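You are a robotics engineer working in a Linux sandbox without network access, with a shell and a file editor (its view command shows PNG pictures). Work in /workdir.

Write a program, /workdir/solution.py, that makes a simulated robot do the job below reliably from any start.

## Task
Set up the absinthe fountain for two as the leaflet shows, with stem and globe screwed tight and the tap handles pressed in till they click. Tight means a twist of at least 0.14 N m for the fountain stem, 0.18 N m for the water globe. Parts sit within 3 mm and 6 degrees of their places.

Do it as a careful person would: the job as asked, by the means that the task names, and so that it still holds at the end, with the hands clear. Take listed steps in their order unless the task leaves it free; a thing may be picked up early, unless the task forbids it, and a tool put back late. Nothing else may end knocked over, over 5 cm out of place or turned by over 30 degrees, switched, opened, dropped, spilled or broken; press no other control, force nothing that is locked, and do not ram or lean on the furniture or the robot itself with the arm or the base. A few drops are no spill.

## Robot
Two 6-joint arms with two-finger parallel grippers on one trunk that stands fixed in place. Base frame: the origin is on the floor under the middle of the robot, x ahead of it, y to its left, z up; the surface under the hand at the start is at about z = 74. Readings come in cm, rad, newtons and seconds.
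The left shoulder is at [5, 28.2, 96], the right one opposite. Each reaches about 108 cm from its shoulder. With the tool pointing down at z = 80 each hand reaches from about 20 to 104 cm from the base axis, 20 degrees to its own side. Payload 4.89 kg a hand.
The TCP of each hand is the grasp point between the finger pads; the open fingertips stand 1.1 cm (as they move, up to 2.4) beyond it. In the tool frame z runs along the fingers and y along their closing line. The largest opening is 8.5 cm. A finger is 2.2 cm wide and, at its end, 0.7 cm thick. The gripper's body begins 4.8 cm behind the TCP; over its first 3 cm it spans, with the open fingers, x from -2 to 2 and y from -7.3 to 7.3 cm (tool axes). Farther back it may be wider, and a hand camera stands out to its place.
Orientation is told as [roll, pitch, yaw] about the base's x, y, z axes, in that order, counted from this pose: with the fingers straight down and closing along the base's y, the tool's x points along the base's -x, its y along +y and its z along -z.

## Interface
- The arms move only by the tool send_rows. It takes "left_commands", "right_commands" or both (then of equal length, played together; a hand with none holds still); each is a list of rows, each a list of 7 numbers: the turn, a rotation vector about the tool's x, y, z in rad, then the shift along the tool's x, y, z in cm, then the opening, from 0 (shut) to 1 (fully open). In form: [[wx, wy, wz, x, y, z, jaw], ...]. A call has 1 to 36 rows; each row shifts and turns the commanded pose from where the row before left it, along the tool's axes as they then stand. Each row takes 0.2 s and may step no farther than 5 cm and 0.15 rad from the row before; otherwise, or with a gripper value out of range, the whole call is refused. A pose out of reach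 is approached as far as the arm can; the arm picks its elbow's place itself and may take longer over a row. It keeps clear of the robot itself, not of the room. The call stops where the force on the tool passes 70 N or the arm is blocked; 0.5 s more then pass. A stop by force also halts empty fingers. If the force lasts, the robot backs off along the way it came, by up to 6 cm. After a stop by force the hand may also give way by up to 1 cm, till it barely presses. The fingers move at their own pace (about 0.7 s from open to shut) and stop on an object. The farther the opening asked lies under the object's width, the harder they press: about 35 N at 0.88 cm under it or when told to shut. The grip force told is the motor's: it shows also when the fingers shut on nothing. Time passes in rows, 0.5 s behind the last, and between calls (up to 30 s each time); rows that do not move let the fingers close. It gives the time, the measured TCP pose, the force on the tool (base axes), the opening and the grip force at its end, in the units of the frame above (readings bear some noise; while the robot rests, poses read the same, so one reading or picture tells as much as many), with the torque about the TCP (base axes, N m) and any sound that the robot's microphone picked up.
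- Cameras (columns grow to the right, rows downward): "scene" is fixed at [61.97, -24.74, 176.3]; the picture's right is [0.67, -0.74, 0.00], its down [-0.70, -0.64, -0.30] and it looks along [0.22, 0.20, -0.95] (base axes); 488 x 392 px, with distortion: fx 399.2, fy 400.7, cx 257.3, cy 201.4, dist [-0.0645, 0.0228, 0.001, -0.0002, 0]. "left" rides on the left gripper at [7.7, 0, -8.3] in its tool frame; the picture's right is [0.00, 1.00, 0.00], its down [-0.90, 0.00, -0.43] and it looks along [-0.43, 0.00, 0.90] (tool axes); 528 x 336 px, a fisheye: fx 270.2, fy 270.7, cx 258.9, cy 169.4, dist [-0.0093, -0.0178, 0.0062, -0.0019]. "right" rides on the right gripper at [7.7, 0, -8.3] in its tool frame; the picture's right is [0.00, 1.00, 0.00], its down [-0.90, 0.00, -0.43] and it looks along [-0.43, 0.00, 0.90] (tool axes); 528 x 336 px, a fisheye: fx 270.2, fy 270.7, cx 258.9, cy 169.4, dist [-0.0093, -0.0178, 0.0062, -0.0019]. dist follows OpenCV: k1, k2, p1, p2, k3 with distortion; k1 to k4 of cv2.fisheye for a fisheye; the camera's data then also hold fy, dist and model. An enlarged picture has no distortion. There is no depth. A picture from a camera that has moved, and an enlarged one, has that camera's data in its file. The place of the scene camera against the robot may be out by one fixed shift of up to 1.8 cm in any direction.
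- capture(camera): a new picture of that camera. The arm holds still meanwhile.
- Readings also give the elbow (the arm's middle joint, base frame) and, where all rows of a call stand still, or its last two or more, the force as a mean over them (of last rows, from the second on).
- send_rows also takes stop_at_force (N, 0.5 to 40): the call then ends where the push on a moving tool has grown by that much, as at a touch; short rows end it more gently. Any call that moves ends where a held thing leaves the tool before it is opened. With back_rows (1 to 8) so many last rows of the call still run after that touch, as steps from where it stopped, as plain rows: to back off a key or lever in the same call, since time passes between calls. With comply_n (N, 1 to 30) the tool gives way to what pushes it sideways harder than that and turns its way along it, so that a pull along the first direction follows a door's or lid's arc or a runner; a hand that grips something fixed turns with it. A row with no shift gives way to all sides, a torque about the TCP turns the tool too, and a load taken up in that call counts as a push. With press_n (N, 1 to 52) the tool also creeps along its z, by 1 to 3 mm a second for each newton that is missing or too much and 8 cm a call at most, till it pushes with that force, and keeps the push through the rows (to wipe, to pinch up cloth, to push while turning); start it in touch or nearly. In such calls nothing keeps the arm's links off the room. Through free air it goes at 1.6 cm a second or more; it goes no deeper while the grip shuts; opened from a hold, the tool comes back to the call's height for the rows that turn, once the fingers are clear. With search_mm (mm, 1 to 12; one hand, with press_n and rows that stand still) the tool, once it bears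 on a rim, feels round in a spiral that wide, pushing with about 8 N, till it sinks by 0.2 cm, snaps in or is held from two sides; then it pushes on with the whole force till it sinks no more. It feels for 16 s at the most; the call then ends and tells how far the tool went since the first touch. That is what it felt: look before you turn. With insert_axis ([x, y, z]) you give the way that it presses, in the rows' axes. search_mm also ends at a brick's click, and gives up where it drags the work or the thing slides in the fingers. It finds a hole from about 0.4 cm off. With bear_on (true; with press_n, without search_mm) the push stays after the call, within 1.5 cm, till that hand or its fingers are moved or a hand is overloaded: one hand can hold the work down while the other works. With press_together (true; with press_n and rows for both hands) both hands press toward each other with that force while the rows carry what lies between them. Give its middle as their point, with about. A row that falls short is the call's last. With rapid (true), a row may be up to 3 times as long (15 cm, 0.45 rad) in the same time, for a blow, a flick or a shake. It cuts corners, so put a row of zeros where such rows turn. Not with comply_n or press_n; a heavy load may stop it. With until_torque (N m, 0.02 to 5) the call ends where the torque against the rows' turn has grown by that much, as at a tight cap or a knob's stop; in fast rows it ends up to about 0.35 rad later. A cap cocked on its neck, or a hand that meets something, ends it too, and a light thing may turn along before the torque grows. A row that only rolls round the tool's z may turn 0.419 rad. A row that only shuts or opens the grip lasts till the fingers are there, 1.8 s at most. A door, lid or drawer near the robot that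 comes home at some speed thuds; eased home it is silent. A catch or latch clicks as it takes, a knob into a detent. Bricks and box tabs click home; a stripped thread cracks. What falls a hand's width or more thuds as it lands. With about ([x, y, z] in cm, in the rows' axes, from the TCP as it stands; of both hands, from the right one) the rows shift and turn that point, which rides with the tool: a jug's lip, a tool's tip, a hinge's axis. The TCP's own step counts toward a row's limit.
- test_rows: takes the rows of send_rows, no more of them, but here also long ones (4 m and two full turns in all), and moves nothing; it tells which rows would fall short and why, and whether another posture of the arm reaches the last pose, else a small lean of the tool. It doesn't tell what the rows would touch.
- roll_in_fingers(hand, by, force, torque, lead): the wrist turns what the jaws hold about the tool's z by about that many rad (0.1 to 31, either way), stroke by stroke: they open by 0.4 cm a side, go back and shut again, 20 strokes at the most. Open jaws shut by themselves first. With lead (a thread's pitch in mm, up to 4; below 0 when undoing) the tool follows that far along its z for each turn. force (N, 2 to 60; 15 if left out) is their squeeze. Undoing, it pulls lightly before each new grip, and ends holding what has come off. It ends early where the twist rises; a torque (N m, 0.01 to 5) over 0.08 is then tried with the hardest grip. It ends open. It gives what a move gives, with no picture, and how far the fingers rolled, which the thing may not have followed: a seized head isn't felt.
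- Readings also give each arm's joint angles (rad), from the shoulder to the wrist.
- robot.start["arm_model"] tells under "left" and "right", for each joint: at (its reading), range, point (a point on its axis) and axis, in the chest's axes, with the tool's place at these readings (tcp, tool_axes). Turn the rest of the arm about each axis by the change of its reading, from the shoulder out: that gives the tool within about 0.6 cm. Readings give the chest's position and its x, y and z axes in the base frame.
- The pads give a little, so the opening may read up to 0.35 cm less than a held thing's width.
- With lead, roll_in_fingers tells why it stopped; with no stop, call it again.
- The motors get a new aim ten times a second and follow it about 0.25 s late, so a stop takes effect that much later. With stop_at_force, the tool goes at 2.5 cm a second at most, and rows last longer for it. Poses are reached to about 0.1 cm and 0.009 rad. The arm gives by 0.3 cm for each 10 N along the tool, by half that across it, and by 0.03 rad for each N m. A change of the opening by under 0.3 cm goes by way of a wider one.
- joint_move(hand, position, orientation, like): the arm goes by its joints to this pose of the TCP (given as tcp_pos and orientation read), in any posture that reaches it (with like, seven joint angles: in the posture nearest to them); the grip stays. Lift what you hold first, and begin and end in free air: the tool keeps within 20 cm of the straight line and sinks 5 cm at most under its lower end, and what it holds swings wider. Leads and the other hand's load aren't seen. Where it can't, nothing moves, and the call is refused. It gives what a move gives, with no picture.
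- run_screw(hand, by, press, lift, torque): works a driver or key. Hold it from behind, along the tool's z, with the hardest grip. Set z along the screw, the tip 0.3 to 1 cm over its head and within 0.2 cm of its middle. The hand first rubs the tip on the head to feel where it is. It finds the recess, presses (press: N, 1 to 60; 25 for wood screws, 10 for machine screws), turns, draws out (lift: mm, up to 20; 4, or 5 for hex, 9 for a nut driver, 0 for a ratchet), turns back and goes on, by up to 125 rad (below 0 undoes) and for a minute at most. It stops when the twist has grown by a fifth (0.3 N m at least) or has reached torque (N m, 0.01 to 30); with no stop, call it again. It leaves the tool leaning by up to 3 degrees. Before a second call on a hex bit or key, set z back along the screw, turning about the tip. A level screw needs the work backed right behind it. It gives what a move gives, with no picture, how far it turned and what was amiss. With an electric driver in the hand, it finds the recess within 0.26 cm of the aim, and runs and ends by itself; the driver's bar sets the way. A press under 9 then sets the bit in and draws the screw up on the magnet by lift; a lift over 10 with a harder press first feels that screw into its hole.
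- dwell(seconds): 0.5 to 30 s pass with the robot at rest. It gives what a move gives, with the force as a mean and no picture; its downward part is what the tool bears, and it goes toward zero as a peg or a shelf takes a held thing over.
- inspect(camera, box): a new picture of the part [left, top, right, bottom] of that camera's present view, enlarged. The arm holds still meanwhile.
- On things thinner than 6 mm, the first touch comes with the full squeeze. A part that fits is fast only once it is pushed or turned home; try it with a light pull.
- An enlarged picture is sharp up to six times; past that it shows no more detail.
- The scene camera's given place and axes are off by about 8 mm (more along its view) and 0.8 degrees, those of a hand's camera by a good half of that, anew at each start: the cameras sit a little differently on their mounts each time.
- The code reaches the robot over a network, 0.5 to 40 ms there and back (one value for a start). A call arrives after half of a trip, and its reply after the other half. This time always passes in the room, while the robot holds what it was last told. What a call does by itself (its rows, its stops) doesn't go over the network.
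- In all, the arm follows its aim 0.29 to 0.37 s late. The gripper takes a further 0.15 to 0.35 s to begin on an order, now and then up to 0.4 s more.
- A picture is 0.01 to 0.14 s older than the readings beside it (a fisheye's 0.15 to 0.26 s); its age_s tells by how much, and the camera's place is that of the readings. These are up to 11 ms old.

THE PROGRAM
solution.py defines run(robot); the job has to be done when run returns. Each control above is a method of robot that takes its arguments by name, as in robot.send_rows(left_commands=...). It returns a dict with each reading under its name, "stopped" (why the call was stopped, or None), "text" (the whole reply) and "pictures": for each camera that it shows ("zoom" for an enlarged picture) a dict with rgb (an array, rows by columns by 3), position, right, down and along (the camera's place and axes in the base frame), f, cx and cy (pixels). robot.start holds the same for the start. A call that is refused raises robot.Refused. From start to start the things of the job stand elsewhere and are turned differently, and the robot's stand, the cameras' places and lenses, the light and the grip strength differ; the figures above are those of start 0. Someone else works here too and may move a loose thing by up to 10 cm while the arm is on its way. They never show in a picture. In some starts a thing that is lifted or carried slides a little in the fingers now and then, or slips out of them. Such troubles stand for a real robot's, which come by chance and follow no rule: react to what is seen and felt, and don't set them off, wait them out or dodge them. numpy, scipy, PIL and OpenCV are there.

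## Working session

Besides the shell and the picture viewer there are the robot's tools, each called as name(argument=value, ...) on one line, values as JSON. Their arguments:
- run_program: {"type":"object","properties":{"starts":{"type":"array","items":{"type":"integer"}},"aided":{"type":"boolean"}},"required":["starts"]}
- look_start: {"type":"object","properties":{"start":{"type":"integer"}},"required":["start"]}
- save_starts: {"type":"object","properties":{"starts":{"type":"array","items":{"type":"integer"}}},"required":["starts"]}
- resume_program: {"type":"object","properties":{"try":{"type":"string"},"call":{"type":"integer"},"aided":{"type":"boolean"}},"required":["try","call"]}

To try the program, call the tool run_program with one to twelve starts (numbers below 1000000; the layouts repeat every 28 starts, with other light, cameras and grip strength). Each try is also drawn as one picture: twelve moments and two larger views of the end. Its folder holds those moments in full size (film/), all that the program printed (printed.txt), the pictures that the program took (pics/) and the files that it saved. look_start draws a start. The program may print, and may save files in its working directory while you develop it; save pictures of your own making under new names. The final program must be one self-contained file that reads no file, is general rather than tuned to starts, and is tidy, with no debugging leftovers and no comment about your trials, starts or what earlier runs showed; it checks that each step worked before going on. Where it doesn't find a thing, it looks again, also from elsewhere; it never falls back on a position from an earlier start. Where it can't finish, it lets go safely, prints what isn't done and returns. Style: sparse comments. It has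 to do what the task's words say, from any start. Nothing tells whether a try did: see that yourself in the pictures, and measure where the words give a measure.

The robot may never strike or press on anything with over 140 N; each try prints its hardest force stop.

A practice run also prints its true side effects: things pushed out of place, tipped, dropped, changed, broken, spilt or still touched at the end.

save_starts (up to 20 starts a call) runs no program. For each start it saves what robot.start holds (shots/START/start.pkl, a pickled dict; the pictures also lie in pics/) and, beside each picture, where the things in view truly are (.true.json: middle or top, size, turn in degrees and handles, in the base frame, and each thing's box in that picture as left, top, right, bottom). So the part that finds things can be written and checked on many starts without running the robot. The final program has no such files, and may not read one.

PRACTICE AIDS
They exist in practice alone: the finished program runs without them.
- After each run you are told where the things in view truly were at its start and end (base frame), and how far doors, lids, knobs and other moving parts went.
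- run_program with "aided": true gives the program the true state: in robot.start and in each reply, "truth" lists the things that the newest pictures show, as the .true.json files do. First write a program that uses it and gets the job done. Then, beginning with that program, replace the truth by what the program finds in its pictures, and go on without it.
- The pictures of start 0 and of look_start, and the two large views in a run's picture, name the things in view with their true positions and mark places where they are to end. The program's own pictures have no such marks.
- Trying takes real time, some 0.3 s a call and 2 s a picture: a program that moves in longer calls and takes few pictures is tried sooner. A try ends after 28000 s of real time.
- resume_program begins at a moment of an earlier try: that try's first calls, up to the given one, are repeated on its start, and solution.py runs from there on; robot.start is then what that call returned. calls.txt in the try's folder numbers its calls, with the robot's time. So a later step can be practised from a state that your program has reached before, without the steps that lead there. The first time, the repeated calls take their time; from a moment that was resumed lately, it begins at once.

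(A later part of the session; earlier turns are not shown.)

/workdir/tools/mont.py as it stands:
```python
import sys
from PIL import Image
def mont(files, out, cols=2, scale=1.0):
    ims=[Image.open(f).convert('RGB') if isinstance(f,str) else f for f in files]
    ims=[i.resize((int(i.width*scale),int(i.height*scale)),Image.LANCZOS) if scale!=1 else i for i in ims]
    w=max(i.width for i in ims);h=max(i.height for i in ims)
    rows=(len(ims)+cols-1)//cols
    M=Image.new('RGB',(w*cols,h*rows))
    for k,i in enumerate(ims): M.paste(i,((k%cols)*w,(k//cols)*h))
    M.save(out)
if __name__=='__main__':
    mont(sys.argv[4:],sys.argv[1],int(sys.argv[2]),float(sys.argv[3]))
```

```bash
cd /workdir && cat src/k_job.py; cat tools/ex5.py
```

```text
# ---------------------------------------------------------------- the job

FASTENED = ("stem", "handle", "globe")
LAID_ON = ("basket", "lid", "spoon", "sugar")
# The globe drags the bar clockwise as it gets tight, so the bar is set ahead by this much.
BAR_LEAD = rad(0.7)


class Place:
    """Where the leaflet puts a part: the place that it rests on, and its pose on that.
    leniency: from 0 to 3, how much of the tolerance may be used up."""

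    def __init__(self, kind, on, x, y, z, yaw=0.0):
        self.kind, self.on, self.local = kind, on, pose((x, y, z), rot_z(yaw))
        self.thing, self.fast, self.done, self.leniency = None, False, False, 0

    def empty(self):
        if self.thing is not None:
            self.thing.placed = False
        self.thing, self.fast, self.done = None, False, False

    def drawn(self):
        return self.thing.T if self.on is None else self.on.drawn() @ self.local

    def goal(self):
        drawn, support = self.drawn(), self.on.thing
        carried = aligned(support.T, self.on.drawn(), support.shape) @ self.local
        if self.kind == "handle":
            return carried
        return shifted(drawn, (carried[:3, 3] - drawn[:3, 3]) * (1 if self.kind in ENTRY else vec(0.5, 0.5, 1)))

    def miss(self):
        """How far the part is from its place: the shift of its middle, and the turn."""
        shape, goal = self.thing.shape, self.goal()
        T = aligned(self.thing.T, goal, shape)
        return apply(T, shape.middle) - apply(goal, shape.middle), rotvec(T[:3, :3] @ goal[:3, :3].T)

    def entered(self):
        shift = self.miss()[0]
        return self.kind in (*FASTENED, "bar") and norm(shift[:2]) < 0.6 and shift[2] < ENTERED[self.kind]

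    def met(self):
        shift, turn = self.miss()
        if self.kind in ENTRY:
            near = norm(shift * vec(0.4, 0.4, 0.8)) < 0.2 + 0.03 * self.leniency
        else:
            near = norm(shift * vec(1, 1, 0.6)) < 0.16 + 0.04 * self.leniency
        tilt = 4 + 0.5 * self.leniency
        yaw = {"bar": 1.6 + 1.2 * self.leniency, "handle": 5.5}.get(self.kind, tilt)
        return near and abs(turn[2]) < rad(yaw) and norm(turn[:2]) < rad(tilt)


def leaflet_places(base):
    root = Place("base", None, 0, 0, 0)
    root.thing = base
    ends = sorted((1, -1), key=lambda end: -apply(base.T, (end, 0, 0))[0])
    stem = Place("stem", root, 0, 0, HUB_Z)
    bar = Place("bar", stem, 0, 0, STEM_Z, BAR_LEAD)
    handles = [Place("handle", bar, end * SOCKET_X, 0, BAR_Z - PIN) for end in ends]
    globe = Place("globe", bar, 0, 0, BAR_Z)
    basket = Place("basket", globe, 0, 0, GLOBE_Z - BASKET_DEPTH)
    lid = Place("lid", basket, 0, 0, BASKET_Z - LID_PLUG)
    glasses = [Place("glass", root, end * COASTER_X, 0, COASTER_Z) for end in ends]
    spoons = [Place("spoon", glass, 0, -SPOON_OFFSET, GLASS_Z, -math.pi / 2) for glass in glasses]
    sugars = [Place("sugar", spoon, -SPOON_OFFSET, 0, SPOON_Z) for spoon in spoons]
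    return [stem, bar, *handles, globe, basket, lid, *glasses, *spoons, *sugars]


def loose_parts(world, place):
    parts = [t for t in world.all(place.kind) if not t.placed]
    return sorted(parts, key=lambda t: norm(t.middle() - place.drawn()[:3, 3]))


def first_plan(world, things, goal, whim=0.0, margins=MARGINS):
    """A plan for one of the things; with less room to spare where there is no other."""
    plans = (plan_move(world.but(margin=margin), thing, goal, whim) for margin in margins for thing in things)
    return next((plan for plan in plans if plan is not None), None)


def trapped_parts(world, places):
    """The loose parts that the growing fountain will shut in, each with the world as it will then be."""
    ahead, trapped = world.copy(), {}
    for n, place in enumerate(p for p in places if p.thing is None):
        plan = first_plan(ahead, loose_parts(ahead, place), place.drawn(), margins=MARGINS[:1]) if n else None
        thing = loose_parts(ahead, place)[0] if plan is None else plan.thing
        if n and plan is None:
            trapped[world.things[ahead.things.index(thing)]] = ahead.copy()
        thing.T, thing.placed = place.drawn(), True
    return trapped


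class Job:
    def __init__(self, robot):
        self.world = World()
        self.rig = Rig(robot, self.world)
        self.places, self.trapped, self.reviews = [], None, 0

    def undone(self):
        return [place for place in self.places if not place.done]

    def stack_on(self, place):
        """The places whose parts lie loose on this one, from the bottom up."""
        above = [p for p in self.places if p.on is place and p.thing is not None and p.kind in LAID_ON]
        return above and above + self.stack_on(above[0])

    def free_hands(self):
        """A part that is on its place stays there; any other is put aside."""
        for arm in self.world.arms.values():
            if arm.load is not None:
                (let_go if arm.load.placed else put_aside)(self.rig, arm.plan)
        go_home(self.rig)

    def doubt(self, thing):
        """A part on the fountain is to be looked at again; a loose one is searched for, as is what lay on it."""
        places = [place for place in self.places if place.thing is thing]
        for place in places:
            place.done = False
        if not thing.placed and thing.kind != "base":
            stack = [above for place in places for above in self.stack_on(place)]
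            for gone in [thing] + [above.thing for above in stack]:
                self.world.things.remove(gone)
                self.world.missing.append((gone.kind, gone.middle()))
            for place in places + stack:
                place.empty()

    def check(self, place):
        """Measures a part on its place against what it rests on; returns whether it shows there."""
        world, thing, support = self.world, place.thing, place.on.thing
        views = close_ups(self.rig, thing, support)
        measure_support(world, views, support)
        if thing.kind in TWIST:
            thing.T = shifted(place.goal(), np.clip(offset(thing, place.goal())[2], 0, 0.6) * UP)
        freedom = vec(0.3, 0.3, 0.3, 0.03, 0.03, 0.15) if thing.kind in ENTRY else vec(0.3, 0.3, 0.05, 0.01, 0.01, 0.15)
        share = measure(world, views, thing, freedom, widest=0.25)
        place.done = share > FAINT and place.met() and (place.fast or thing.kind not in FASTENED)
        if place.done and thing.kind in ENTRY:
            thing.T = turned(place.goal(), place.miss()[1] * UP * (thing.shape.turns > 0), place.goal()[:3, 3])
            for above in self.places:
                if above.on is place and above.done:
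                    above.thing.T = above.goal()
        return share > FAINT

    def look_again(self, place):
        rig, thing, skip = self.rig, place.thing, [place.thing, place.on.thing]
        hands = sorted(HANDS, key=lambda hand: norm(arm_foot(hand) - thing.middle()))
        for (first, second), dip in ((hands, 0.6), (hands[::-1], 0.3)):
            vantage(rig, self.world, first, thing.middle(), (26, 34, 44), dip, skip=skip)
            watch(rig, second, thing.middle(), skip)
            shows = self.check(place)
            go_home(rig)
            if shows:
                return
        place.done = thing.placed = place.fast
        if not place.fast:
            raise Lost(thing, "is no longer at its place")

    def review(self):
        """With the hands clear, sees from afar whether the parts are still right; if not, they get a closer look."""
        self.free_hands()
        self.reviews += 1
        for place in self.places:
            poses = [thing.T for thing in self.world.things]
            with contextlib.suppress(Lost):
                place.done, place.leniency = False, 3
                self.check(place)
            for thing, T in zip(self.world.things, poses):
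                thing.T = T

    def fasten(self, plan, place, least_arc):
        rig, thing = self.rig, plan.thing
        place.thing, thing.placed = thing, True
        if thing.kind in TWIST:
            go_home(rig, [other(plan.hand)])
            place.fast = screw(rig, plan, place.goal(), least_arc)
        elif thing.kind == "handle":
            press(rig, plan)
            place.fast = rig.latched
        let_go(rig, plan)
        if thing.kind not in TWIST:
            thing.T = aligned(place.goal(), thing.T, thing.shape)
            self.check(place)
        if thing.kind in (*LAID_ON, "globe"):
            place.on.leniency = 3
        if thing.kind == "globe" or (thing.kind in ("handle", "spoon", "sugar") and not place.on.met()):
            place.on.done = False

    def mend(self, place, whim):
        """Grips a part that sits on its place once more, turns it right and fastens it."""
        rig, thing = self.rig, place.thing
        plan = next(filter(None, (plan_again(self.world.but(margin=m), thing, whim) for m in MARGINS)), None)
        if plan is None:
            raise Trouble(f"no hand can get at the {thing.kind}")
        rig.latched, place.fast = place.fast, False
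        take(rig, plan)
        if thing.shape.turns:
            turn = -place.miss()[1] * UP
            rig.line(plan.hand, turned(rig.arms[plan.hand].aim, turn, thing.middle()), 0.3, until_torque=0.12)
            watch(rig, other(plan.hand), thing.middle(), [place.on.thing])
        self.fasten(plan, place, 0.0)

    def install(self, place, whim):
        rig, things = self.rig, [place.thing] if place.thing else loose_parts(self.world, place)
        plan = first_plan(self.world, things, place.goal(), whim)
        if plan is None:
            raise Lost(things[0], "cannot be taken to its place as it was seen")
        take(rig, plan)
        thing = plan.thing
        place.empty()
        rig.latched = False
        lift(rig, plan)
        if not plan.final:
            return set_down(rig, plan, plan.goal)
        try:
            put(rig, plan, place)
        except Lost as lost:
            if lost.thing is thing and norm(offset(thing, place.goal())[:2]) < 1:
                place.thing, thing.placed, thing.T = thing, True, aligned(place.goal(), thing.T, thing.shape)
                place.fast = rig.latched
            raise
        self.fasten(plan, place, rad(80))

    def move_aside(self, thing, later, whim):
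        """Stands a part on a spot where a hand will get at it in the later world; returns whether it could."""
        for margin in MARGINS:
            world = self.world.but(margin=margin)
            plan = plan_aside(world, thing, Stances(world, thing, thing.T, lift_of(thing)), 0, whim, later)
            if plan is not None:
                take(self.rig, plan)
                for place in self.places:
                    if place.thing is thing:
                        place.empty()
                lift(self.rig, plan)
                set_down(self.rig, plan, plan.goal)
                return True
        return False

    def rescue(self, whim):
        """Moves a part out from behind the fountain while a hand still gets there; returns whether it did."""
        if self.trapped is None:
            self.trapped = trapped_parts(self.world, self.places)
        for thing, later in list(self.trapped.items()):
            if not thing.placed and self.move_aside(thing, later, whim):
                del self.trapped[thing]
                return True
        return False

    def correct(self, place, whim):
        """Puts right a part that is on its place, but not as it should be."""
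        stack = self.stack_on(place)
        if place.entered():
            self.mend(place, whim)
        elif not stack:
            self.install(place, whim)
        elif not self.move_aside(stack[-1].thing, self.world, whim):
            raise Trouble(f"the {stack[-1].kind} cannot be taken off")

    def take_stock(self):
        rig, world = self.rig, self.world
        wide = [rig.capture(hand) for hand in HANDS]
        check_base(rig, wide)
        for thing in list(world.things):
            if thing.kind in RESTS and thing.kind not in FURNITURE and not thing.placed and is_gone(thing, wide):
                self.doubt(thing)
        while world.missing:
            search(rig, *world.missing[-1])
            world.missing.pop()
            self.trapped = None

    def advance(self, whim):
        """Does what comes next, going by the state that things are in."""
        self.free_hands()
        self.take_stock()
        place = self.undone()[0]
        if place.thing is not None:
            self.look_again(place)
            if not place.done:
                place.leniency = min(place.leniency + 1, 3)
                self.correct(place, whim)
        elif not self.rescue(whim):
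            self.install(place, whim)
        if not self.undone() and not self.reviews:
            self.review()


def run(robot):
    job, goes, troubles = Job(robot), collections.Counter(), collections.Counter()
    faults = Trouble, robot.Refused, ValueError, IndexError, cv2.error
    try:
        survey(job.rig)
    except faults as fault:
        print(f"Nothing is done: {fault}")
        return
    job.places = leaflet_places(job.world.one("base"))
    while job.undone() and goes[job.undone()[0]] < 14:
        place = job.undone()[0]
        goes[place] += 1
        try:
            job.advance(0.4 * troubles[place])
        except faults as fault:
            print(f"At the {place.kind}: {fault}")
            troubles[place] += 1
            if isinstance(fault, Lost):
                job.doubt(fault.thing)
    try:
        job.free_hands()
    except faults as fault:
        print(f"The hands are not clear: {fault}")
    left = ", ".join(place.kind for place in job.undone())
    print(f"Not done: {left}" if left else "The fountain is set up.")


import pickle, time, json, traceback, os
def f2(a,n=2): return np.round(np.array(a,float),n).tolist()
TAG=['']; NPIC=[0]; VERB=[1]
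KIND={'fountain base':'base','fountain stem':'stem','tap crossbar':'bar','tap handle':'handle','water globe':'globe','ice basket':'basket','fountain lid':'lid','absinthe glass':'glass','slotted spoon':'spoon','sugar cube':'sugar','peg board':'board','drying block':'drying block','spoon rest':'spoon rest','leaflet':'leaflet'}
DBG=open('dbg.txt','w',buffering=1); SPY=[]
def dbg(*a): print(f'[{SPY[0].n} {SPY[0].t:.0f}s]',*a,file=DBG)
T00=time.time()
class Spy:
    def __init__(s,robot): s.robot=robot; s.start=robot.start; s.truth=robot.start.get('truth',[]); s.n=0; s.t=0; s.Refused=robot.Refused; SPY[:]=[s]
    def __getattr__(s,name):
        f=getattr(s.robot,name)
        def call(**kw):
            r=f(**kw); s.n+=1; s.t=r.get('time',s.t)
            if 'truth' in r and name in('capture','inspect'): s.truth=r['truth']
            if name not in('capture','inspect'):
                hands=[h for h in HANDS if h+'_commands' in kw] or [kw.get('hand','left')]; h=hands[0]
                opts={k:(f2(v) if isinstance(v,list) else v) for k,v in kw.items() if 'commands' not in k}
                extra=[l for l in r['text'].split('\n') if l and not l.startswith(('left','right','time','chest','truth','- ','Truth'))]
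                dbg('  .',h[0],len(kw.get(h+'_commands',[])),opts or '',f2(r[h+'_tcp_pos']),'F',f2(r.get(h+'_mean force',r[h+'_ft_force']),1),'T',f2(r[h+'_ft_torque']),'w',r[h+'_gripper_width'],r[h+'_gripper_force'],r['stopped'] or '',' '.join(extra)[:260])
            return r
        return call
_view=Rig.view
def _logview(rig,camera,picture):
    v=_view(rig,camera,picture)
    if picture is not rig.robot.start['pictures'][camera]:
        pic={k:x for k,x in picture.items()}
        with open('log.pk','ab') as f:
            pickle.dump(dict(tag=TAG[0],cam=camera,pic=pic,tool=v.tool,opening=v.opening,others=v.others,truth=rig.robot.truth,T=v.T,call=rig.robot.n,
                table=rig.world.table,things=[(t.kind,t.T) for t in rig.world.things]),f)
        v.index=NPIC[0]; NPIC[0]+=1
    return v
Rig.view=_logview
def terr(t):
    c=[u for u in SPY[0].truth if KIND.get(u['name'])==t.kind]
    if not c: return ''
    u=min(c,key=lambda u:norm(u['centre']-t.middle()))
    dy=math.degrees(wrap(yaw_of(t.T)-rad(u['yaw']),2*math.pi/t.shape.turns)) if t.shape.turns else 0
    return f"err {f2(t.middle()-u['centre'])} yaw {dy:.0f} tilt {math.degrees(tilt_of(t.T)):.1f}/{u['tilt']}"
_fit=fit
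def fit(world,views,thing,freedom,widest,frame=None):
    T=thing.T; m=thing.middle(); s=_fit(world,views,thing,freedom,widest,frame)
    if len(views)<4: dbg('fit',thing.kind,[v.index for v in views],f'share {s:.2f} moved',f2(thing.middle()-m),f'{math.degrees(norm(rotvec((inv(T)@thing.T)[:3,:3]))):.1f}deg',terr(thing))
    return s
def traced(name,owner=None):
    f=globals()[name] if owner is None else getattr(owner,name)
    def g(*a,**k):
        P=[x for x in a if isinstance(x,Plan)]
        if P and name=='take':
            p=P[0]; G=inv(p.grip); dbg('PLAN',p.thing.kind,p.hand,f'pitch {math.degrees(math.acos(-G[2,2])):.0f}','flip' if G[2,0]>1e-3 else '',f'hold {(HOLDS[p.thing.kind]+FALLEN_HOLDS.get(p.thing.kind,[])).index(p.hold)}',p.final,'at',f2(p.thing.middle(),1),f'wall {time.time()-T00:.0f} cpu {time.process_time():.0f}')
        else: dbg('>',name)
        TAG[0]=name
        r=f(*a,**k)
        if name in('bed','watch','screw','free_arc'): dbg('<',name,r if isinstance(r,bool) else f2(r,3))
        if name=='tighten': dbg('< twists',f2(a[4]))
        if name=='doubt': dbg('< DOUBT',a[1].kind,f2(a[1].middle(),1),terr(a[1]))
        if name=='check': dbg('< CHECK',a[1].kind,'seen',r,'done',a[1].done,'miss',f2(a[1].miss()[0]),f2(np.degrees(a[1].miss()[1]),1))
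        if name=='survey':
            for t in a[0].world.things: dbg('   found',t.kind,f2(t.middle(),1),terr(t))
            dbg('   missing',a[0].world.missing)
        return r
    if owner is None: globals()[name]=g
    else: setattr(owner,name,g)
for _n in ('take','put','set_down','screw','press','watch','let_go','survey','bed','tighten','free_arc','put_aside','best_turn','search','check_base','measure_load'): traced(_n)
for _n in ('check','look_again','mend','review','doubt'): traced(_n,Job)
_advance=Job.advance; BAD=collections.Counter(); LIMIT=[4,2200]
def advance(job,whim):
    place=job.undone()[0]
    if job.rig.robot.t>LIMIT[1]:
        dbg('TIME CAP'); print('time cap; undone',[p.kind for p in job.undone()]); job.places=[p for p in job.places if p.done]; return
    if BAD[place]>=LIMIT[0]:
        gone=[place]
        for p in job.places:
            if p.on in gone and not p.done and not (p.on.thing is not None and p.on.thing.placed): gone.append(p)
        print('dropped',[p.kind for p in gone]); dbg('DROPPED',[p.kind for p in gone])
        for p in gone:
            if p.thing is not None and p.thing.placed: p.done=True
            else: job.places.remove(p)
        job.world.missing.clear()
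        return
    try: _advance(job,whim)
    except (Trouble,job.rig.robot.Refused) as e:
        BAD[place]+=1; dbg('TROUBLE',place.kind,e)
        raise
    except Exception as e:
        BAD[place]+=1; dbg('BUG',traceback.format_exc()); raise Trouble(f'BUG {e!r}')
Job.advance=advance
_run=run
def run(robot): _run(Spy(robot))
```

```bash
cd /workdir; cat tools/dev.py; cat /tmp/show.sh; ls runs/014_start1 | head -20
```

```text
import pickle,sys,glob,json
from PIL import Image,ImageDraw
sys.path.insert(0,'/workdir/tools')
from mont import mont
for _f in sorted(glob.glob('/workdir/src/*.py')): exec(compile(open(_f).read(),_f,'exec'))
np.set_printoptions(precision=3,suppress=True,linewidth=160)
def loadlog(run):
    L=pickle.load(open(f'/workdir/runs/{run}/log.pkl','rb'))
    return [View(e['pic'],e['cam'],e['tool']) for e in L]
def rectify(v,origin,ex,ey,xr,yr,res,grid=1.0):
    xs=np.arange(xr[0],xr[1],res); ys=np.arange(yr[1],yr[0],-res)
    P=np.array(origin)+xs[None,:,None]*np.array(ex)+ys[:,None,None]*np.array(ey)
    uv=v.project(P).astype(np.float32)
    im=Image.fromarray(cv2.remap(v.rgb,uv[...,0],uv[...,1],cv2.INTER_CUBIC))
    d=ImageDraw.Draw(im,'RGBA')
    if grid:
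        for x in np.arange(math.ceil(xr[0]/grid)*grid,xr[1],grid):
            px=(x-xr[0])/res; d.line([px,0,px,im.height],fill=(255,0,255,70)); d.text((px+2,2),f'{x:g}',fill=(255,0,0))
        for y in np.arange(math.ceil(yr[0]/grid)*grid,yr[1],grid):
            py=(yr[1]-y)/res; d.line([0,py,im.width,py],fill=(255,0,255,70)); d.text((2,py-10),f'{y:g}',fill=(255,0,0))
    return im
def side(v,foot,xr,yr,res,grid=0.5):
    d=np.array(foot)-v.T[:3,3]; d[2]=0; d=unit(d)
    return rectify(v,foot,np.cross(d,UP),UP,xr,yr,res,grid)
import time
KIND={'fountain base':'base','fountain stem':'stem','tap crossbar':'bar','tap handle':'handle','water globe':'globe','ice basket':'basket','fountain lid':'lid','absinthe glass':'glass','slotted spoon':'spoon','sugar cube':'sugar','peg board':'board','drying block':'drying block','spoon rest':'spoon rest','leaflet':'leaflet'}
def overlay(world,v,things=None,scale=1,flip=True,crop=None):
    im=Image.fromarray(v.rgb).resize((int(v.size[0]*scale),int(v.size[1]*scale)),Image.BICUBIC); d=ImageDraw.Draw(im)
    for t in (world.things if things is None else things):
        P,_=outline(world,v,t)
        for u in (v.project(apply(t.T,P))+0.5)*scale: d.rectangle([u[0]-.5,u[1]-.5,u[0]+.5,u[1]+.5],fill=(255,0,255))
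    if crop is not None:
        uv=(v.project(apply(crop.T,crop.shape.skin))+.5)*scale; c=(uv.min(0)+uv.max(0))/2; h=0.62*np.ptp(uv,axis=0).max()
        im=im.crop([*(c-h),*(c+h)]).resize((400,400),Image.BICUBIC)
    return im.rotate(180) if flip and v.T[2,1]>0 else im
def err(s,t):
    from truth import things
    c=[u for u in things(s) if KIND[u['name']]==t.kind]
    if not c: return None
    u=min(c,key=lambda u:norm(u['centre']-t.middle()))
    dy=math.degrees(wrap(yaw_of(t.T)-rad(u['yaw']),2*math.pi/t.shape.turns)) if t.shape.turns else 0
    return np.r_[t.middle()-u['centre'],dy]
def loadpk(run):
    V=[]
    with open(glob.glob(f'/workdir/runs/{run}/log.pk')[0],'rb') as f:
        while True:
            try: e=pickle.load(f)
            except EOFError: break
            v=View(e['pic'],e['cam'],e['tool']); v.opening,v.others,v.T,v.e=e['opening'],[np.r_[o[0],o[1]][None] if isinstance(o,tuple) else o for o in e['others']],e['T'],e; V.append(v)
    return V
def world_of(v):
    w=World(); w.table=v.e['table']; w.things=[Thing(k,T) for k,T in v.e['things']]; return w
def plain(v,tag=''):
    im=Image.fromarray(v.rgb); im=im.rotate(180) if v.T[2,1]>0 else im
    ImageDraw.Draw(im).text((3,3),str(tag),fill=(255,0,255)); return im
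def entry(run,call):
    with open(f'/workdir/runs/{run}/log.pk','rb') as f:
        while True:
            e=pickle.load(f)
            if e['call']>=call: return e
def world_at(run,call):
    e=entry(run,call); w=World(); w.table=e['table']; w.things=[Thing(k,T) for k,T in e['things']]
    for h,a in w.arms.items(): a.T=a.aim=home(h)
    return w
def why(w,hand,T,opening,near,skip=()):
    q=joints_for(hand,T); Tt,arm=arm_at(hand,q); b=gripper_balls(opening)
    P=np.vstack([apply(T,b[:,:3]),arm[0]]); r=np.r_[b[:,3]+np.where(np.arange(len(b))<PAD_BALLS,.05,.2),ARM_RADII+1]; out=[]
    for t in w.things:
        if t in skip: continue
        d=t.distance(P,r+3)-r
        if t in near: d=d*np.where(np.arange(len(d))<PAD_BALLS,20,2)
        out.append((round(float(d.min()),1),t.kind,int(d.argmin())))
    d=(P[:,2]-74-r)*np.where(np.arange(len(r))<PAD_BALLS,20,2); out.append((round(float(d.min()),1),'table',int(d.argmin())))
    out.append((round(float(w.slack(hand,q,opening,skip,near=near)[0]),1),'~all',-1))
    return min(out)
def explain(w,t,T=None,rise=LIFT):
    T=t.T if T is None else T; S=Stances(w,t,T,rise); old,t.T=t.T,T; near=w.touching(t); print(t.kind,t.middle().round(1),'axis',T[:3,2].round(2),'ok',np.isfinite(S.score).sum((1,2)))
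    for hand in HANDS:
        line=''
        for gi,(hold,G,_) in enumerate(S.grips):
            q=joints_for(hand,S.tools[gi]); ks=np.flatnonzero(joint_room(q)>0.12)
            if len(ks): r=max((why(w,hand,S.tools[gi,j],hold.open,near),j) for j in ks); line+=f" {math.degrees(math.acos(-G[2,2])):.0f}{'f' if G[2,0]>1e-3 else ''}:{r[0][1]}{r[0][2]}={r[0][0]}"
        print('  ',hand,line)
    t.T=old; return S
def pics(run,idx):
    out={}
    with open(f'/workdir/runs/{run}/log.pk','rb') as f:
        for i in range(max(idx)+1):
            e=pickle.load(f)
            if i in idx:
                v=View(e['pic'],e['cam'],e['tool']); v.opening,v.others,v.T,v.e=e['opening'],e['others'],e['T'],e; out[i]=v
    return [out[i] for i in idx]
def sheet(ims,cols,out):
    w,h=max(i.width for i in ims),max(i.height for i in ims); im=Image.new('RGB',(w*cols,h*math.ceil(len(ims)/cols)))
    for k,i in enumerate(ims): im.paste(i,((k%cols)*w,(k//cols)*h))
    im.save(f'/workdir/view/{out}.png')
#!/bin/bash
# show.sh RUN_startN from to [f]
D=/workdir/runs/$1/dbg.txt
(if [ -z "$4" ]; then grep -v "\] fit " $D; else cat $D; fi) | awk -v a=$2 -v b=$3 '{n=substr($1,2)+0; if(n>=a&&n<=b) print}' | sed 's/stopped in row/S/; s/ (\(left\|right\) hand)://; s/the force on the tool changed by as much as was asked.*heard/.. heard/; s/the force on the tool changed.*//; s/the commanded pose.*heard/.. heard/; s/the commanded pose.*//; s/{.stop_at_force.: \([0-9.]*\)}/f\1/; s/{.until_torque.: \([0-9.]*\)}/t\1/; s/, / /g; s/  */ /g' | cut -c1-${W:-170}
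calls.txt
dbg.txt
film
film.png
log.pk
pics
printed.txt
solution.py
```

```bash
cd /workdir && cat runs/014_start1/printed.txt; /tmp/show.sh 014_start1 215 300 | head -120; cat /tmp/ed.py
```

```text
At the stem: there is no free way for the right arm
At the handle: the handle slipped out of the fingers
At the handle: the handle was not found
At the handle: the handle was not found
At the handle: the handle was not found
dropped ['handle']
At the globe: the globe does not go down onto its place
At the globe: the globe does not go down onto its place
time cap; undone ['globe', 'basket', 'lid', 'glass', 'glass', 'spoon', 'spoon', 'sugar', 'sugar']
The fountain is set up.
[217 539s] . l 5 f5 [88.95 6.8 100.94] F [-0.3 -0.1 -0.1] T [-0.01 0.0 0.0] w 0.58 40.5 
[218 541s] . l 3 [88.82 6.92 100.94] F [0.1 0.5 0.1] T [0.03 0.02 0.01] w 0.58 40.5 
[219 542s] . l 3 [88.72 6.78 101.0] F [-0.1 -0.2 0.1] T [-0.02 -0.02 0.0] w 0.58 40.7 
[220 543s] . l 3 [88.72 6.78 101.0] F [-0.2 -0.1 -0.0] T [0.03 -0.01 -0.01] w 0.58 40.1 
[221 544s] . l 3 [88.83 6.79 101.04] F [0.2 0.0 -0.2] T [0.02 0.02 -0.01] w 0.58 40.4 
[221 544s] > measure_load
[224 547s] . l 3 f5 [88.75 6.86 100.82] F [0.1 -0.0 -0.3] T [-0.02 0.04 0.0] w 0.58 40.1 
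[224 547s] > bed
[225 552s] . l 28 f3 [88.82 6.78 98.77] F [0.1 -0.5 0.8] T [-0.06 -0.03 0.01] w 0.58 40.8 S 26 
[225 552s] < bed -0.059
[225 552s] > press
[226 554s] . l 4 [88.83 6.76 98.7] F [0.5 -1.0 1.0] T [-0.04 0.01 0.0] w 0.58 40.3 
[227 555s] . l 4 [88.82 6.74 98.53] F [0.4 -1.3 1.7] T [0.02 0.02 -0.03] w 0.58 39.9 
[228 557s] . l 4 [88.92 6.74 98.48] F [-0.4 0.3 5.6] T [0.07 0.04 -0.01] w 0.58 40.7 
[229 558s] . l 4 [88.87 6.73 98.47] F [0.4 0.3 7.5] T [0.06 0.01 0.01] w 0.58 40.4 
[230 560s] . l 4 [88.89 6.72 98.47] F [-0.5 1.8 7.7] T [0.16 0.05 0.01] w 0.58 40.1 
[231 562s] . l 1 [88.81 6.73 98.63] F [0.3 0.1 1.1] T [-0.01 -0.04 -0.01] w 2.4 0.1 heard: snap
[231 562s] > let_go
[232 566s] . l 16 f2.5 [88.22 9.75 104.29] F [-0.2 -0.1 0.1] T [0.03 -0.01 0.0] w 2.4 0.1 
[232 566s] > check
[234 566s] < CHECK handle seen True done True miss [0.0 0.0 0.0] [0.0 0.0 -0.3]
[235 570s] . r 16 [41.27 -23.65 123.83] F [-0.6 -0.2 -0.2] T [0.0 -0.02 -0.02] w 8.52 0.0 
[236 575s] . l 20 [41.45 23.49 123.35] F [-0.1 0.2 -0.2] T [-0.02 0.01 -0.02] w 2.4 0.1 
[237 577s] . l 1 [41.46 23.49 123.35] F [0.0 -0.2 -0.2] T [-0.01 -0.01 -0.03] w 8.53 0.0 
[239 577s] > check_base
[241 577s] PLAN handle left pitch 22 hold 0 True at [71.9 28.0 75.9] wall 959 cpu 92
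[242 584s] . l 20 [71.21 24.36 85.17] F [0.2 0.4 0.2] T [0.01 0.02 -0.02] w 2.43 0.1 
[244 588s] . l 16 f4 [71.77 27.11 79.23] F [-0.1 0.2 -0.1] T [0.0 0.0 -0.01] w 2.43 0.0 
[245 590s] . l 3 [71.91 27.26 79.03] F [0.0 0.2 0.0] T [0.0 0.0 -0.02] w 2.43 0.1 
[246 591s] . l 1 [71.91 27.26 79.03] F [-0.1 -0.1 -0.1] T [0.0 0.0 0.01] w 0.61 39.8 
[247 594s] . l 9 f12 [71.9 27.29 81.55] F [0.0 -0.2 -0.4] T [-0.01 0.0 0.01] w 0.61 40.8 
[247 594s] > put
[248 597s] . l 34 [79.92 25.97 90.82] F [0.5 0.3 -0.2] T [-0.01 0.0 0.04] w 0.0 34.0 S 15 the held thing left the tool; 
[248 597s] TROUBLE handle the handle slipped out of the fingers
[248 597s] > doubt
[248 597s] < DOUBT handle [79.4 25.9 87.7] err [7.5 -1.95 11.76] yaw -81 tilt 21.5/0
[249 602s] . l 20 [40.93 22.92 123.87] F [-0.2 -0.0 -0.2] T [-0.01 -0.03 -0.01] w 0.0 33.8 
[250 604s] . l 1 [40.93 22.92 123.88] F [-0.0 -0.0 0.1] T [0.01 0.0 0.03] w 8.55 0.1 
[252 604s] > check_base
[254 604s] > search
[255 612s] . l 17 [73.38 28.02 96.18] F [0.2 -0.1 -0.1] T [0.03 0.03 0.0] w 8.55 0.0 
[257 617s] . l 23 [88.58 31.52 94.61] F [-0.1 -0.0 -0.3] T [0.03 -0.02 -0.02] w 8.55 0.1 
[259 622s] . l 22 [41.21 22.52 123.87] F [-0.3 0.2 -0.1] T [-0.01 0.02 0.01] w 8.55 0.0 
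[260 628s] . r 24 [75.37 11.8 91.8] F [0.1 0.2 -0.2] T [0.0 0.0 0.04] w 8.52 0.1 
[262 631s] . r 11 [70.18 20.65 94.29] F [-0.3 -0.0 -0.1] T [0.0 -0.04 -0.01] w 8.52 0.1 
[264 637s] . r 25 [41.23 -23.69 124.29] F [-0.1 0.1 0.2] T [0.02 0.01 -0.03] w 8.52 0.0 
[265 654s] . l 20 [80.79 40.77 86.09] F [0.3 0.2 -0.0] T [-0.03 0.01 -0.02] w 8.55 0.1 
[267 659s] . l 20 [41.01 22.78 123.37] F [-0.3 0.0 0.0] T [0.02 -0.03 0.0] w 8.55 0.0 
[268 663s] . l 17 [71.84 34.78 87.16] F [0.2 -0.1 -0.0] T [-0.01 -0.04 0.01] w 8.55 0.0 
[270 668s] . l 17 [40.78 22.66 123.66] F [-0.2 0.3 -0.2] T [-0.06 0.0 -0.01] w 8.55 0.0 
[271 673s] . l 19 [76.63 15.93 87.68] F [0.2 -0.1 -0.1] T [0.02 -0.01 0.01] w 8.55 0.1 
[273 678s] . l 19 [41.15 23.06 124.03] F [-0.4 -0.2 -0.2] T [0.0 0.02 -0.04] w 8.55 0.1 
[274 682s] . l 17 [69.02 18.24 96.09] F [0.5 0.1 -0.3] T [-0.02 0.03 -0.04] w 8.55 0.0 
[276 687s] . l 21 [77.65 5.71 94.51] F [-0.0 -0.1 0.1] T [-0.02 0.0 0.01] w 8.55 0.0 
[278 693s] . l 23 [40.78 22.9 124.06] F [-0.2 0.0 0.1] T [0.02 -0.01 -0.01] w 8.55 0.1 
[279 698s] . r 20 [64.56 5.74 91.5] F [0.2 0.2 -0.0] T [0.02 -0.01 0.01] w 8.52 0.1 
[281 700s] . r 10 [71.67 10.92 96.24] F [-0.2 -0.4 0.3] T [-0.01 -0.04 0.0] w 8.52 0.1 
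[283 706s] . r 23 [41.26 -23.71 124.09] F [-0.0 -0.3 -0.0] T [0.0 0.0 0.0] w 8.52 0.1 
[284 723s] . l 20 [78.12 16.03 87.13] F [0.1 0.1 -0.3] T [0.01 -0.01 0.0] w 8.55 0.0 
[286 728s] . l 20 [40.82 22.54 123.87] F [-0.1 -0.1 -0.0] T [0.0 0.03 0.01] w 8.55 0.2 
[287 733s] . l 18 [71.77 34.68 86.97] F [0.3 0.0 -0.2] T [-0.01 0.01 0.0] w 8.55 0.0 
[289 738s] . l 17 [40.91 23.04 123.85] F [-0.6 -0.3 0.0] T [0.0 -0.01 0.02] w 8.55 0.1 
[290 742s] . l 20 [78.97 16.11 87.58] F [-0.1 -0.1 -0.2] T [-0.03 0.07 0.01] w 8.55 0.0 
[292 748s] . l 20 [40.92 23.18 124.0] F [-0.2 0.2 -0.1] T [-0.01 0.01 -0.01] w 8.55 0.0 
[293 752s] . l 17 [68.24 48.3 96.48] F [0.1 0.4 -0.1] T [0.01 0.02 0.0] w 8.55 0.2 
[295 757s] . l 23 [82.77 40.77 94.48] F [-0.2 -0.0 -0.0] T [0.01 -0.01 0.04] w 8.55 0.0 
[297 763s] . l 26 [41.14 22.8 123.66] F [0.1 -0.2 -0.1] T [0.0 0.02 0.03] w 8.55 0.0 
[298 770s] . r 28 [65.36 32.82 88.33] F [0.3 0.2 -0.2] T [-0.03 -0.02 -0.01] w 8.52 0.0 
[300 773s] . r 12 [55.03 42.34 84.23] F [-0.2 0.2 0.2] T [-0.01 0.03 -0.02] w 8.52 0.1 
def sub(f,a,b,n=1):
    f='/workdir/src/'+f if '/' not in f else f
    s=open(f).read(); assert s.count(a)>=1,(f,a); assert n==0 or s.count(a)==n,(f,a,s.count(a)); open(f,'w').write(s.replace(a,b))
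def cut(f,a,b,new):
    f='/workdir/src/'+f if '/' not in f else f
    s=open(f).read(); i=s.index(a); j=s.index(b,i) if b else len(s); open(f,'w').write(s[:i]+new+s[j:])
```

```bash
cd /workdir && cat runs/014_start2/printed.txt; /tmp/show.sh 014_start2 190 300 | head -140
```

```text
At the handle: the handle slipped out of the fingers
At the handle: the handle cannot be taken to its place as it was seen
At the handle: the handle cannot be taken to its place as it was seen
At the handle: the handle cannot be taken to its place as it was seen
At the handle: the handle cannot be taken to its place as it was seen
dropped ['handle']
At the globe: the globe does not go down onto its place
At the lid: the lid slipped out of the fingers
The fountain is set up.
[190 456s] . l 23 [41.05 23.38 123.97] F [-0.1 -0.1 -0.4] T [0.0 0.0 -0.02] w 8.52 0.0 
[191 461s] . r 18 [63.91 -0.61 91.83] F [0.2 0.1 -0.3] T [-0.01 -0.01 -0.02] w 8.52 0.0 
[193 463s] . r 9 [72.09 2.27 96.3] F [-0.5 -0.4 -0.1] T [0.03 -0.01 -0.01] w 8.52 0.0 
[195 468s] . r 21 [41.02 -23.57 123.89] F [-0.0 -0.2 -0.1] T [-0.01 0.0 -0.02] w 8.52 0.1 
[196 483s] . l 21 [78.72 7.02 87.59] F [0.1 -0.1 -0.0] T [0.03 0.0 -0.01] w 8.52 0.0 
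[198 488s] . l 21 [41.02 23.48 123.91] F [-0.5 -0.2 -0.0] T [-0.04 -0.01 0.01] w 8.52 0.1 
[198 488s] PLAN handle left pitch 30 flip hold 0 True at [77.4 33.8 75.9] wall 801 cpu 91
[199 505s] . l 22 [81.49 34.42 85.03] F [0.2 -0.1 -0.4] T [0.01 0.0 -0.05] w 2.45 0.0 
[201 509s] . l 16 f4 [78.6 33.59 79.18] F [0.0 -0.4 -0.0] T [0.0 -0.02 0.05] w 2.45 0.0 
[202 510s] . l 3 [78.36 33.57 78.94] F [-0.0 -0.1 0.3] T [-0.01 -0.01 0.0] w 2.45 0.0 
[203 511s] . l 1 [78.36 33.57 78.94] F [-0.1 0.2 -0.1] T [0.06 0.02 -0.02] w 0.62 37.6 
[204 514s] . l 9 f12 [78.31 33.57 81.42] F [-0.2 -0.0 -0.4] T [-0.02 -0.01 0.02] w 0.62 37.5 
[204 514s] > put
[205 520s] . l 27 [88.04 2.26 101.5] F [0.0 -0.3 -0.3] T [0.01 0.0 0.0] w 0.62 37.4 
[205 520s] > watch
[206 524s] . r 17 [69.17 1.67 106.46] F [0.3 0.1 0.3] T [0.02 0.06 0.01] w 8.52 0.1 
[206 524s] < watch True
[206 524s] > measure_load
[209 527s] . l 5 f5 [88.07 2.31 100.79] F [-0.1 0.0 -0.4] T [0.0 -0.02 -0.01] w 0.62 38.1 
[210 528s] . l 3 [88.03 2.2 100.67] F [-0.2 -0.0 -0.3] T [-0.02 -0.01 -0.02] w 0.62 37.6 
[211 529s] . l 3 [88.07 2.29 100.78] F [-0.3 0.1 -0.3] T [-0.02 0.0 -0.02] w 0.62 37.2 
[211 529s] > measure_load
[214 532s] . l 3 f5 [88.07 2.27 100.48] F [0.1 -0.0 -0.2] T [0.03 -0.02 0.02] w 0.62 37.4 
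[214 532s] > bed
[215 538s] . l 27 f3 [88.07 2.21 98.31] F [0.3 -0.0 1.5] T [-0.02 0.0 0.01] w 0.62 37.2 
[215 538s] < bed -0.258
[215 538s] > press
[216 539s] . l 4 [88.07 2.21 98.29] F [0.4 -1.0 3.8] T [0.12 -0.04 -0.02] w 0.62 37.4 heard: snap
[217 541s] . l 1 [88.06 2.23 98.26] F [0.0 0.1 0.8] T [0.01 0.01 0.01] w 2.39 0.0 
[217 541s] > let_go
[218 545s] . l 17 f2.5 [88.09 5.47 104.35] F [0.0 0.2 0.1] T [0.02 0.03 0.01] w 2.39 0.0 
[218 545s] > check
[220 545s] < CHECK handle seen True done True miss [0.0 0.0 0.0] [-0.0 0.0 -0.3]
[221 549s] . r 17 [41.13 -23.64 123.83] F [-0.4 0.1 -0.3] T [0.03 0.03 -0.01] w 8.52 0.2 
[222 554s] . l 21 [41.0 23.52 123.68] F [-0.3 0.3 -0.2] T [-0.01 -0.01 0.0] w 2.39 0.1 
[223 556s] . l 1 [41.0 23.52 123.68] F [-0.0 0.1 0.0] T [0.01 -0.01 -0.02] w 8.55 0.1 
[225 556s] > check_base
[227 556s] TROUBLE handle the handle cannot be taken to its place as it was seen
[227 556s] > doubt
[227 556s] < DOUBT handle [85.2 3.2 76.7] err [-0.02 -0.03 0.08] yaw -0 tilt 107.9/106
[229 556s] > check_base
[231 556s] > search
[232 562s] . l 21 [79.79 6.19 96.37] F [0.2 -0.1 -0.0] T [0.01 0.03 0.06] w 8.55 0.1 
[234 566s] . l 17 [79.91 -6.13 94.57] F [0.2 0.1 -0.2] T [0.02 0.01 0.02] w 8.55 0.1 
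[236 572s] . l 23 [40.94 23.64 123.83] F [0.0 -0.1 -0.0] T [0.0 0.01 -0.02] w 8.55 0.0 
[237 577s] . r 21 [74.92 0.54 94.72] F [-0.1 0.2 -0.2] T [-0.01 0.03 0.04] w 8.52 0.1 
[239 579s] . r 9 [74.83 5.99 94.41] F [0.1 0.1 -0.1] T [0.01 0.03 -0.02] w 8.52 0.1 
[241 584s] . r 22 [41.06 -23.64 123.86] F [-0.2 -0.2 -0.3] T [0.02 -0.01 0.0] w 8.52 0.0 
[242 598s] . l 21 [78.84 6.81 87.66] F [0.3 0.1 -0.3] T [0.01 -0.03 0.01] w 8.55 0.1 
[244 603s] . l 21 [41.04 23.64 123.82] F [-0.2 0.0 -0.1] T [0.0 0.0 -0.03] w 8.55 0.0 
[244 603s] TROUBLE handle the handle cannot be taken to its place as it was seen
[244 603s] > doubt
[244 603s] < DOUBT handle [85.2 3.2 76.7] err [-0.03 -0.01 0.11] yaw -0 tilt 108.2/106
[246 603s] > check_base
[248 603s] > search
[249 620s] . l 21 [79.7 6.17 96.35] F [0.1 0.2 -0.0] T [-0.03 -0.02 -0.03] w 8.55 0.2 
[251 624s] . l 17 [79.89 -6.06 94.62] F [0.0 -0.0 -0.1] T [0.0 -0.01 -0.01] w 8.55 0.0 
[253 630s] . l 23 [40.99 23.62 123.69] F [-0.2 -0.3 -0.0] T [0.02 0.05 -0.02] w 8.55 0.1 
[254 634s] . r 21 [74.83 0.47 94.54] F [0.0 0.3 -0.0] T [-0.01 0.02 -0.03] w 8.52 0.1 
[256 637s] . r 9 [74.83 6.03 94.51] F [-0.2 0.2 0.0] T [0.02 0.01 -0.03] w 8.52 0.0 
[258 642s] . r 22 [41.11 -23.57 123.85] F [-0.2 -0.1 -0.3] T [-0.01 -0.01 -0.02] w 8.52 0.1 
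[259 656s] . l 21 [78.68 6.89 87.69] F [0.2 0.1 -0.3] T [-0.02 0.01 0.0] w 8.55 0.1 
[261 662s] . l 21 [41.01 23.63 123.86] F [-0.1 -0.2 -0.1] T [-0.02 0.01 0.0] w 8.55 0.1 
[261 662s] TROUBLE handle the handle cannot be taken to its place as it was seen
[261 662s] > doubt
[261 662s] < DOUBT handle [85.2 3.2 76.7] err [-0.04 -0.01 0.08] yaw -0 tilt 108.1/106
[263 662s] > check_base
[265 662s] > search
[266 679s] . l 21 [79.87 6.11 96.28] F [0.2 -0.3 -0.0] T [0.0 -0.01 -0.02] w 8.55 0.1 
[268 684s] . l 17 [79.76 -6.07 94.6] F [0.1 -0.0 0.2] T [-0.03 -0.01 -0.02] w 8.55 0.0 
[270 689s] . l 23 [40.97 23.65 123.72] F [-0.1 -0.5 -0.1] T [0.0 -0.03 -0.02] w 8.55 0.1 
[271 694s] . r 21 [74.86 0.58 94.56] F [-0.0 0.1 -0.1] T [-0.01 0.02 -0.02] w 8.52 0.1 
[273 696s] . r 9 [74.85 5.94 94.51] F [-0.2 0.3 -0.0] T [0.01 -0.02 0.03] w 8.52 0.1 
[275 701s] . r 22 [41.07 -23.68 123.88] F [-0.3 -0.3 0.0] T [0.0 0.02 0.03] w 8.52 0.0 
[276 716s] . l 21 [78.8 6.68 87.75] F [0.1 -0.1 -0.0] T [-0.03 0.03 0.02] w 8.55 0.1 
[278 721s] . l 21 [40.84 23.79 123.8] F [-0.1 0.2 -0.1] T [0.03 0.01 0.01] w 8.55 0.0 
[278 721s] TROUBLE handle the handle cannot be taken to its place as it was seen
[278 721s] > doubt
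[278 721s] < DOUBT handle [85.2 3.2 76.7] err [0.0 -0.04 0.07] yaw -0 tilt 108.2/106
[278 721s] DROPPED ['handle']
[280 721s] > check_base
[282 721s] PLAN globe left pitch 46 hold 0 True at [106.5 30.6 80.8] wall 1124 cpu 163
[283 739s] . l 22 [100.93 30.03 92.71] F [0.2 0.0 -0.2] T [0.04 0.0 0.03] w 8.55 0.0 
[285 743s] . l 16 f4 [105.59 30.28 87.93] F [0.2 -0.1 0.2] T [0.02 0.01 -0.01] w 8.55 0.1 
[286 745s] . l 3 [105.79 30.46 87.76] F [0.1 0.1 0.2] T [0.0 -0.02 -0.01] w 8.55 0.0 
[287 746s] . l 1 [105.78 30.45 87.77] F [-0.2 -0.2 0.1] T [0.06 0.0 -0.04] w 5.74 33.0 
[288 748s] . l 9 f12 [105.81 30.4 90.29] F [-0.1 0.1 -3.3] T [0.01 0.01 -0.01] w 5.74 33.5 
[288 748s] > put
[289 755s] . l 26 [87.55 7.66 111.6] F [0.2 0.0 -3.4] T [-0.04 0.01 0.0] w 5.74 32.9 
[289 755s] > watch
[290 759s] . r 19 [87.87 -12.12 103.41] F [0.2 0.0 -0.2] T [-0.03 -0.02 0.01] w 8.52 0.0 
[290 759s] < watch True
[290 759s] > measure_load
[293 762s] . l 5 f5 [87.54 7.82 110.48] F [0.2 0.1 -3.1] T [0.0 -0.01 0.01] w 5.74 33.3 
[294 764s] . l 3 [87.56 7.96 110.51] F [0.2 0.0 -3.2] T [0.01 0.02 -0.01] w 5.74 33.1 
[294 764s] > measure_load
[297 767s] . l 3 f5 [87.57 7.97 110.32] F [0.0 -0.2 -3.5] T [-0.03 0.01 -0.01] w 5.74 32.8 
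[298 768s] . l 3 [87.61 8.0 110.22] F [-0.2 -0.4 -3.1] T [-0.02 -0.03 0.02] w 5.74 32.3 
[299 769s] . l 3 [87.55 8.05 110.36] F [0.0 -0.1 -3.0] T [-0.01 -0.01 0.01] w 5.74 33.4 
[299 769s] > bed
[300 771s] . l 22 f3 [87.59 8.09 110.11] F [1.1 -0.8 -0.9] T [-0.02 0.02 0.0] w 5.74 32.9 S 6 
```

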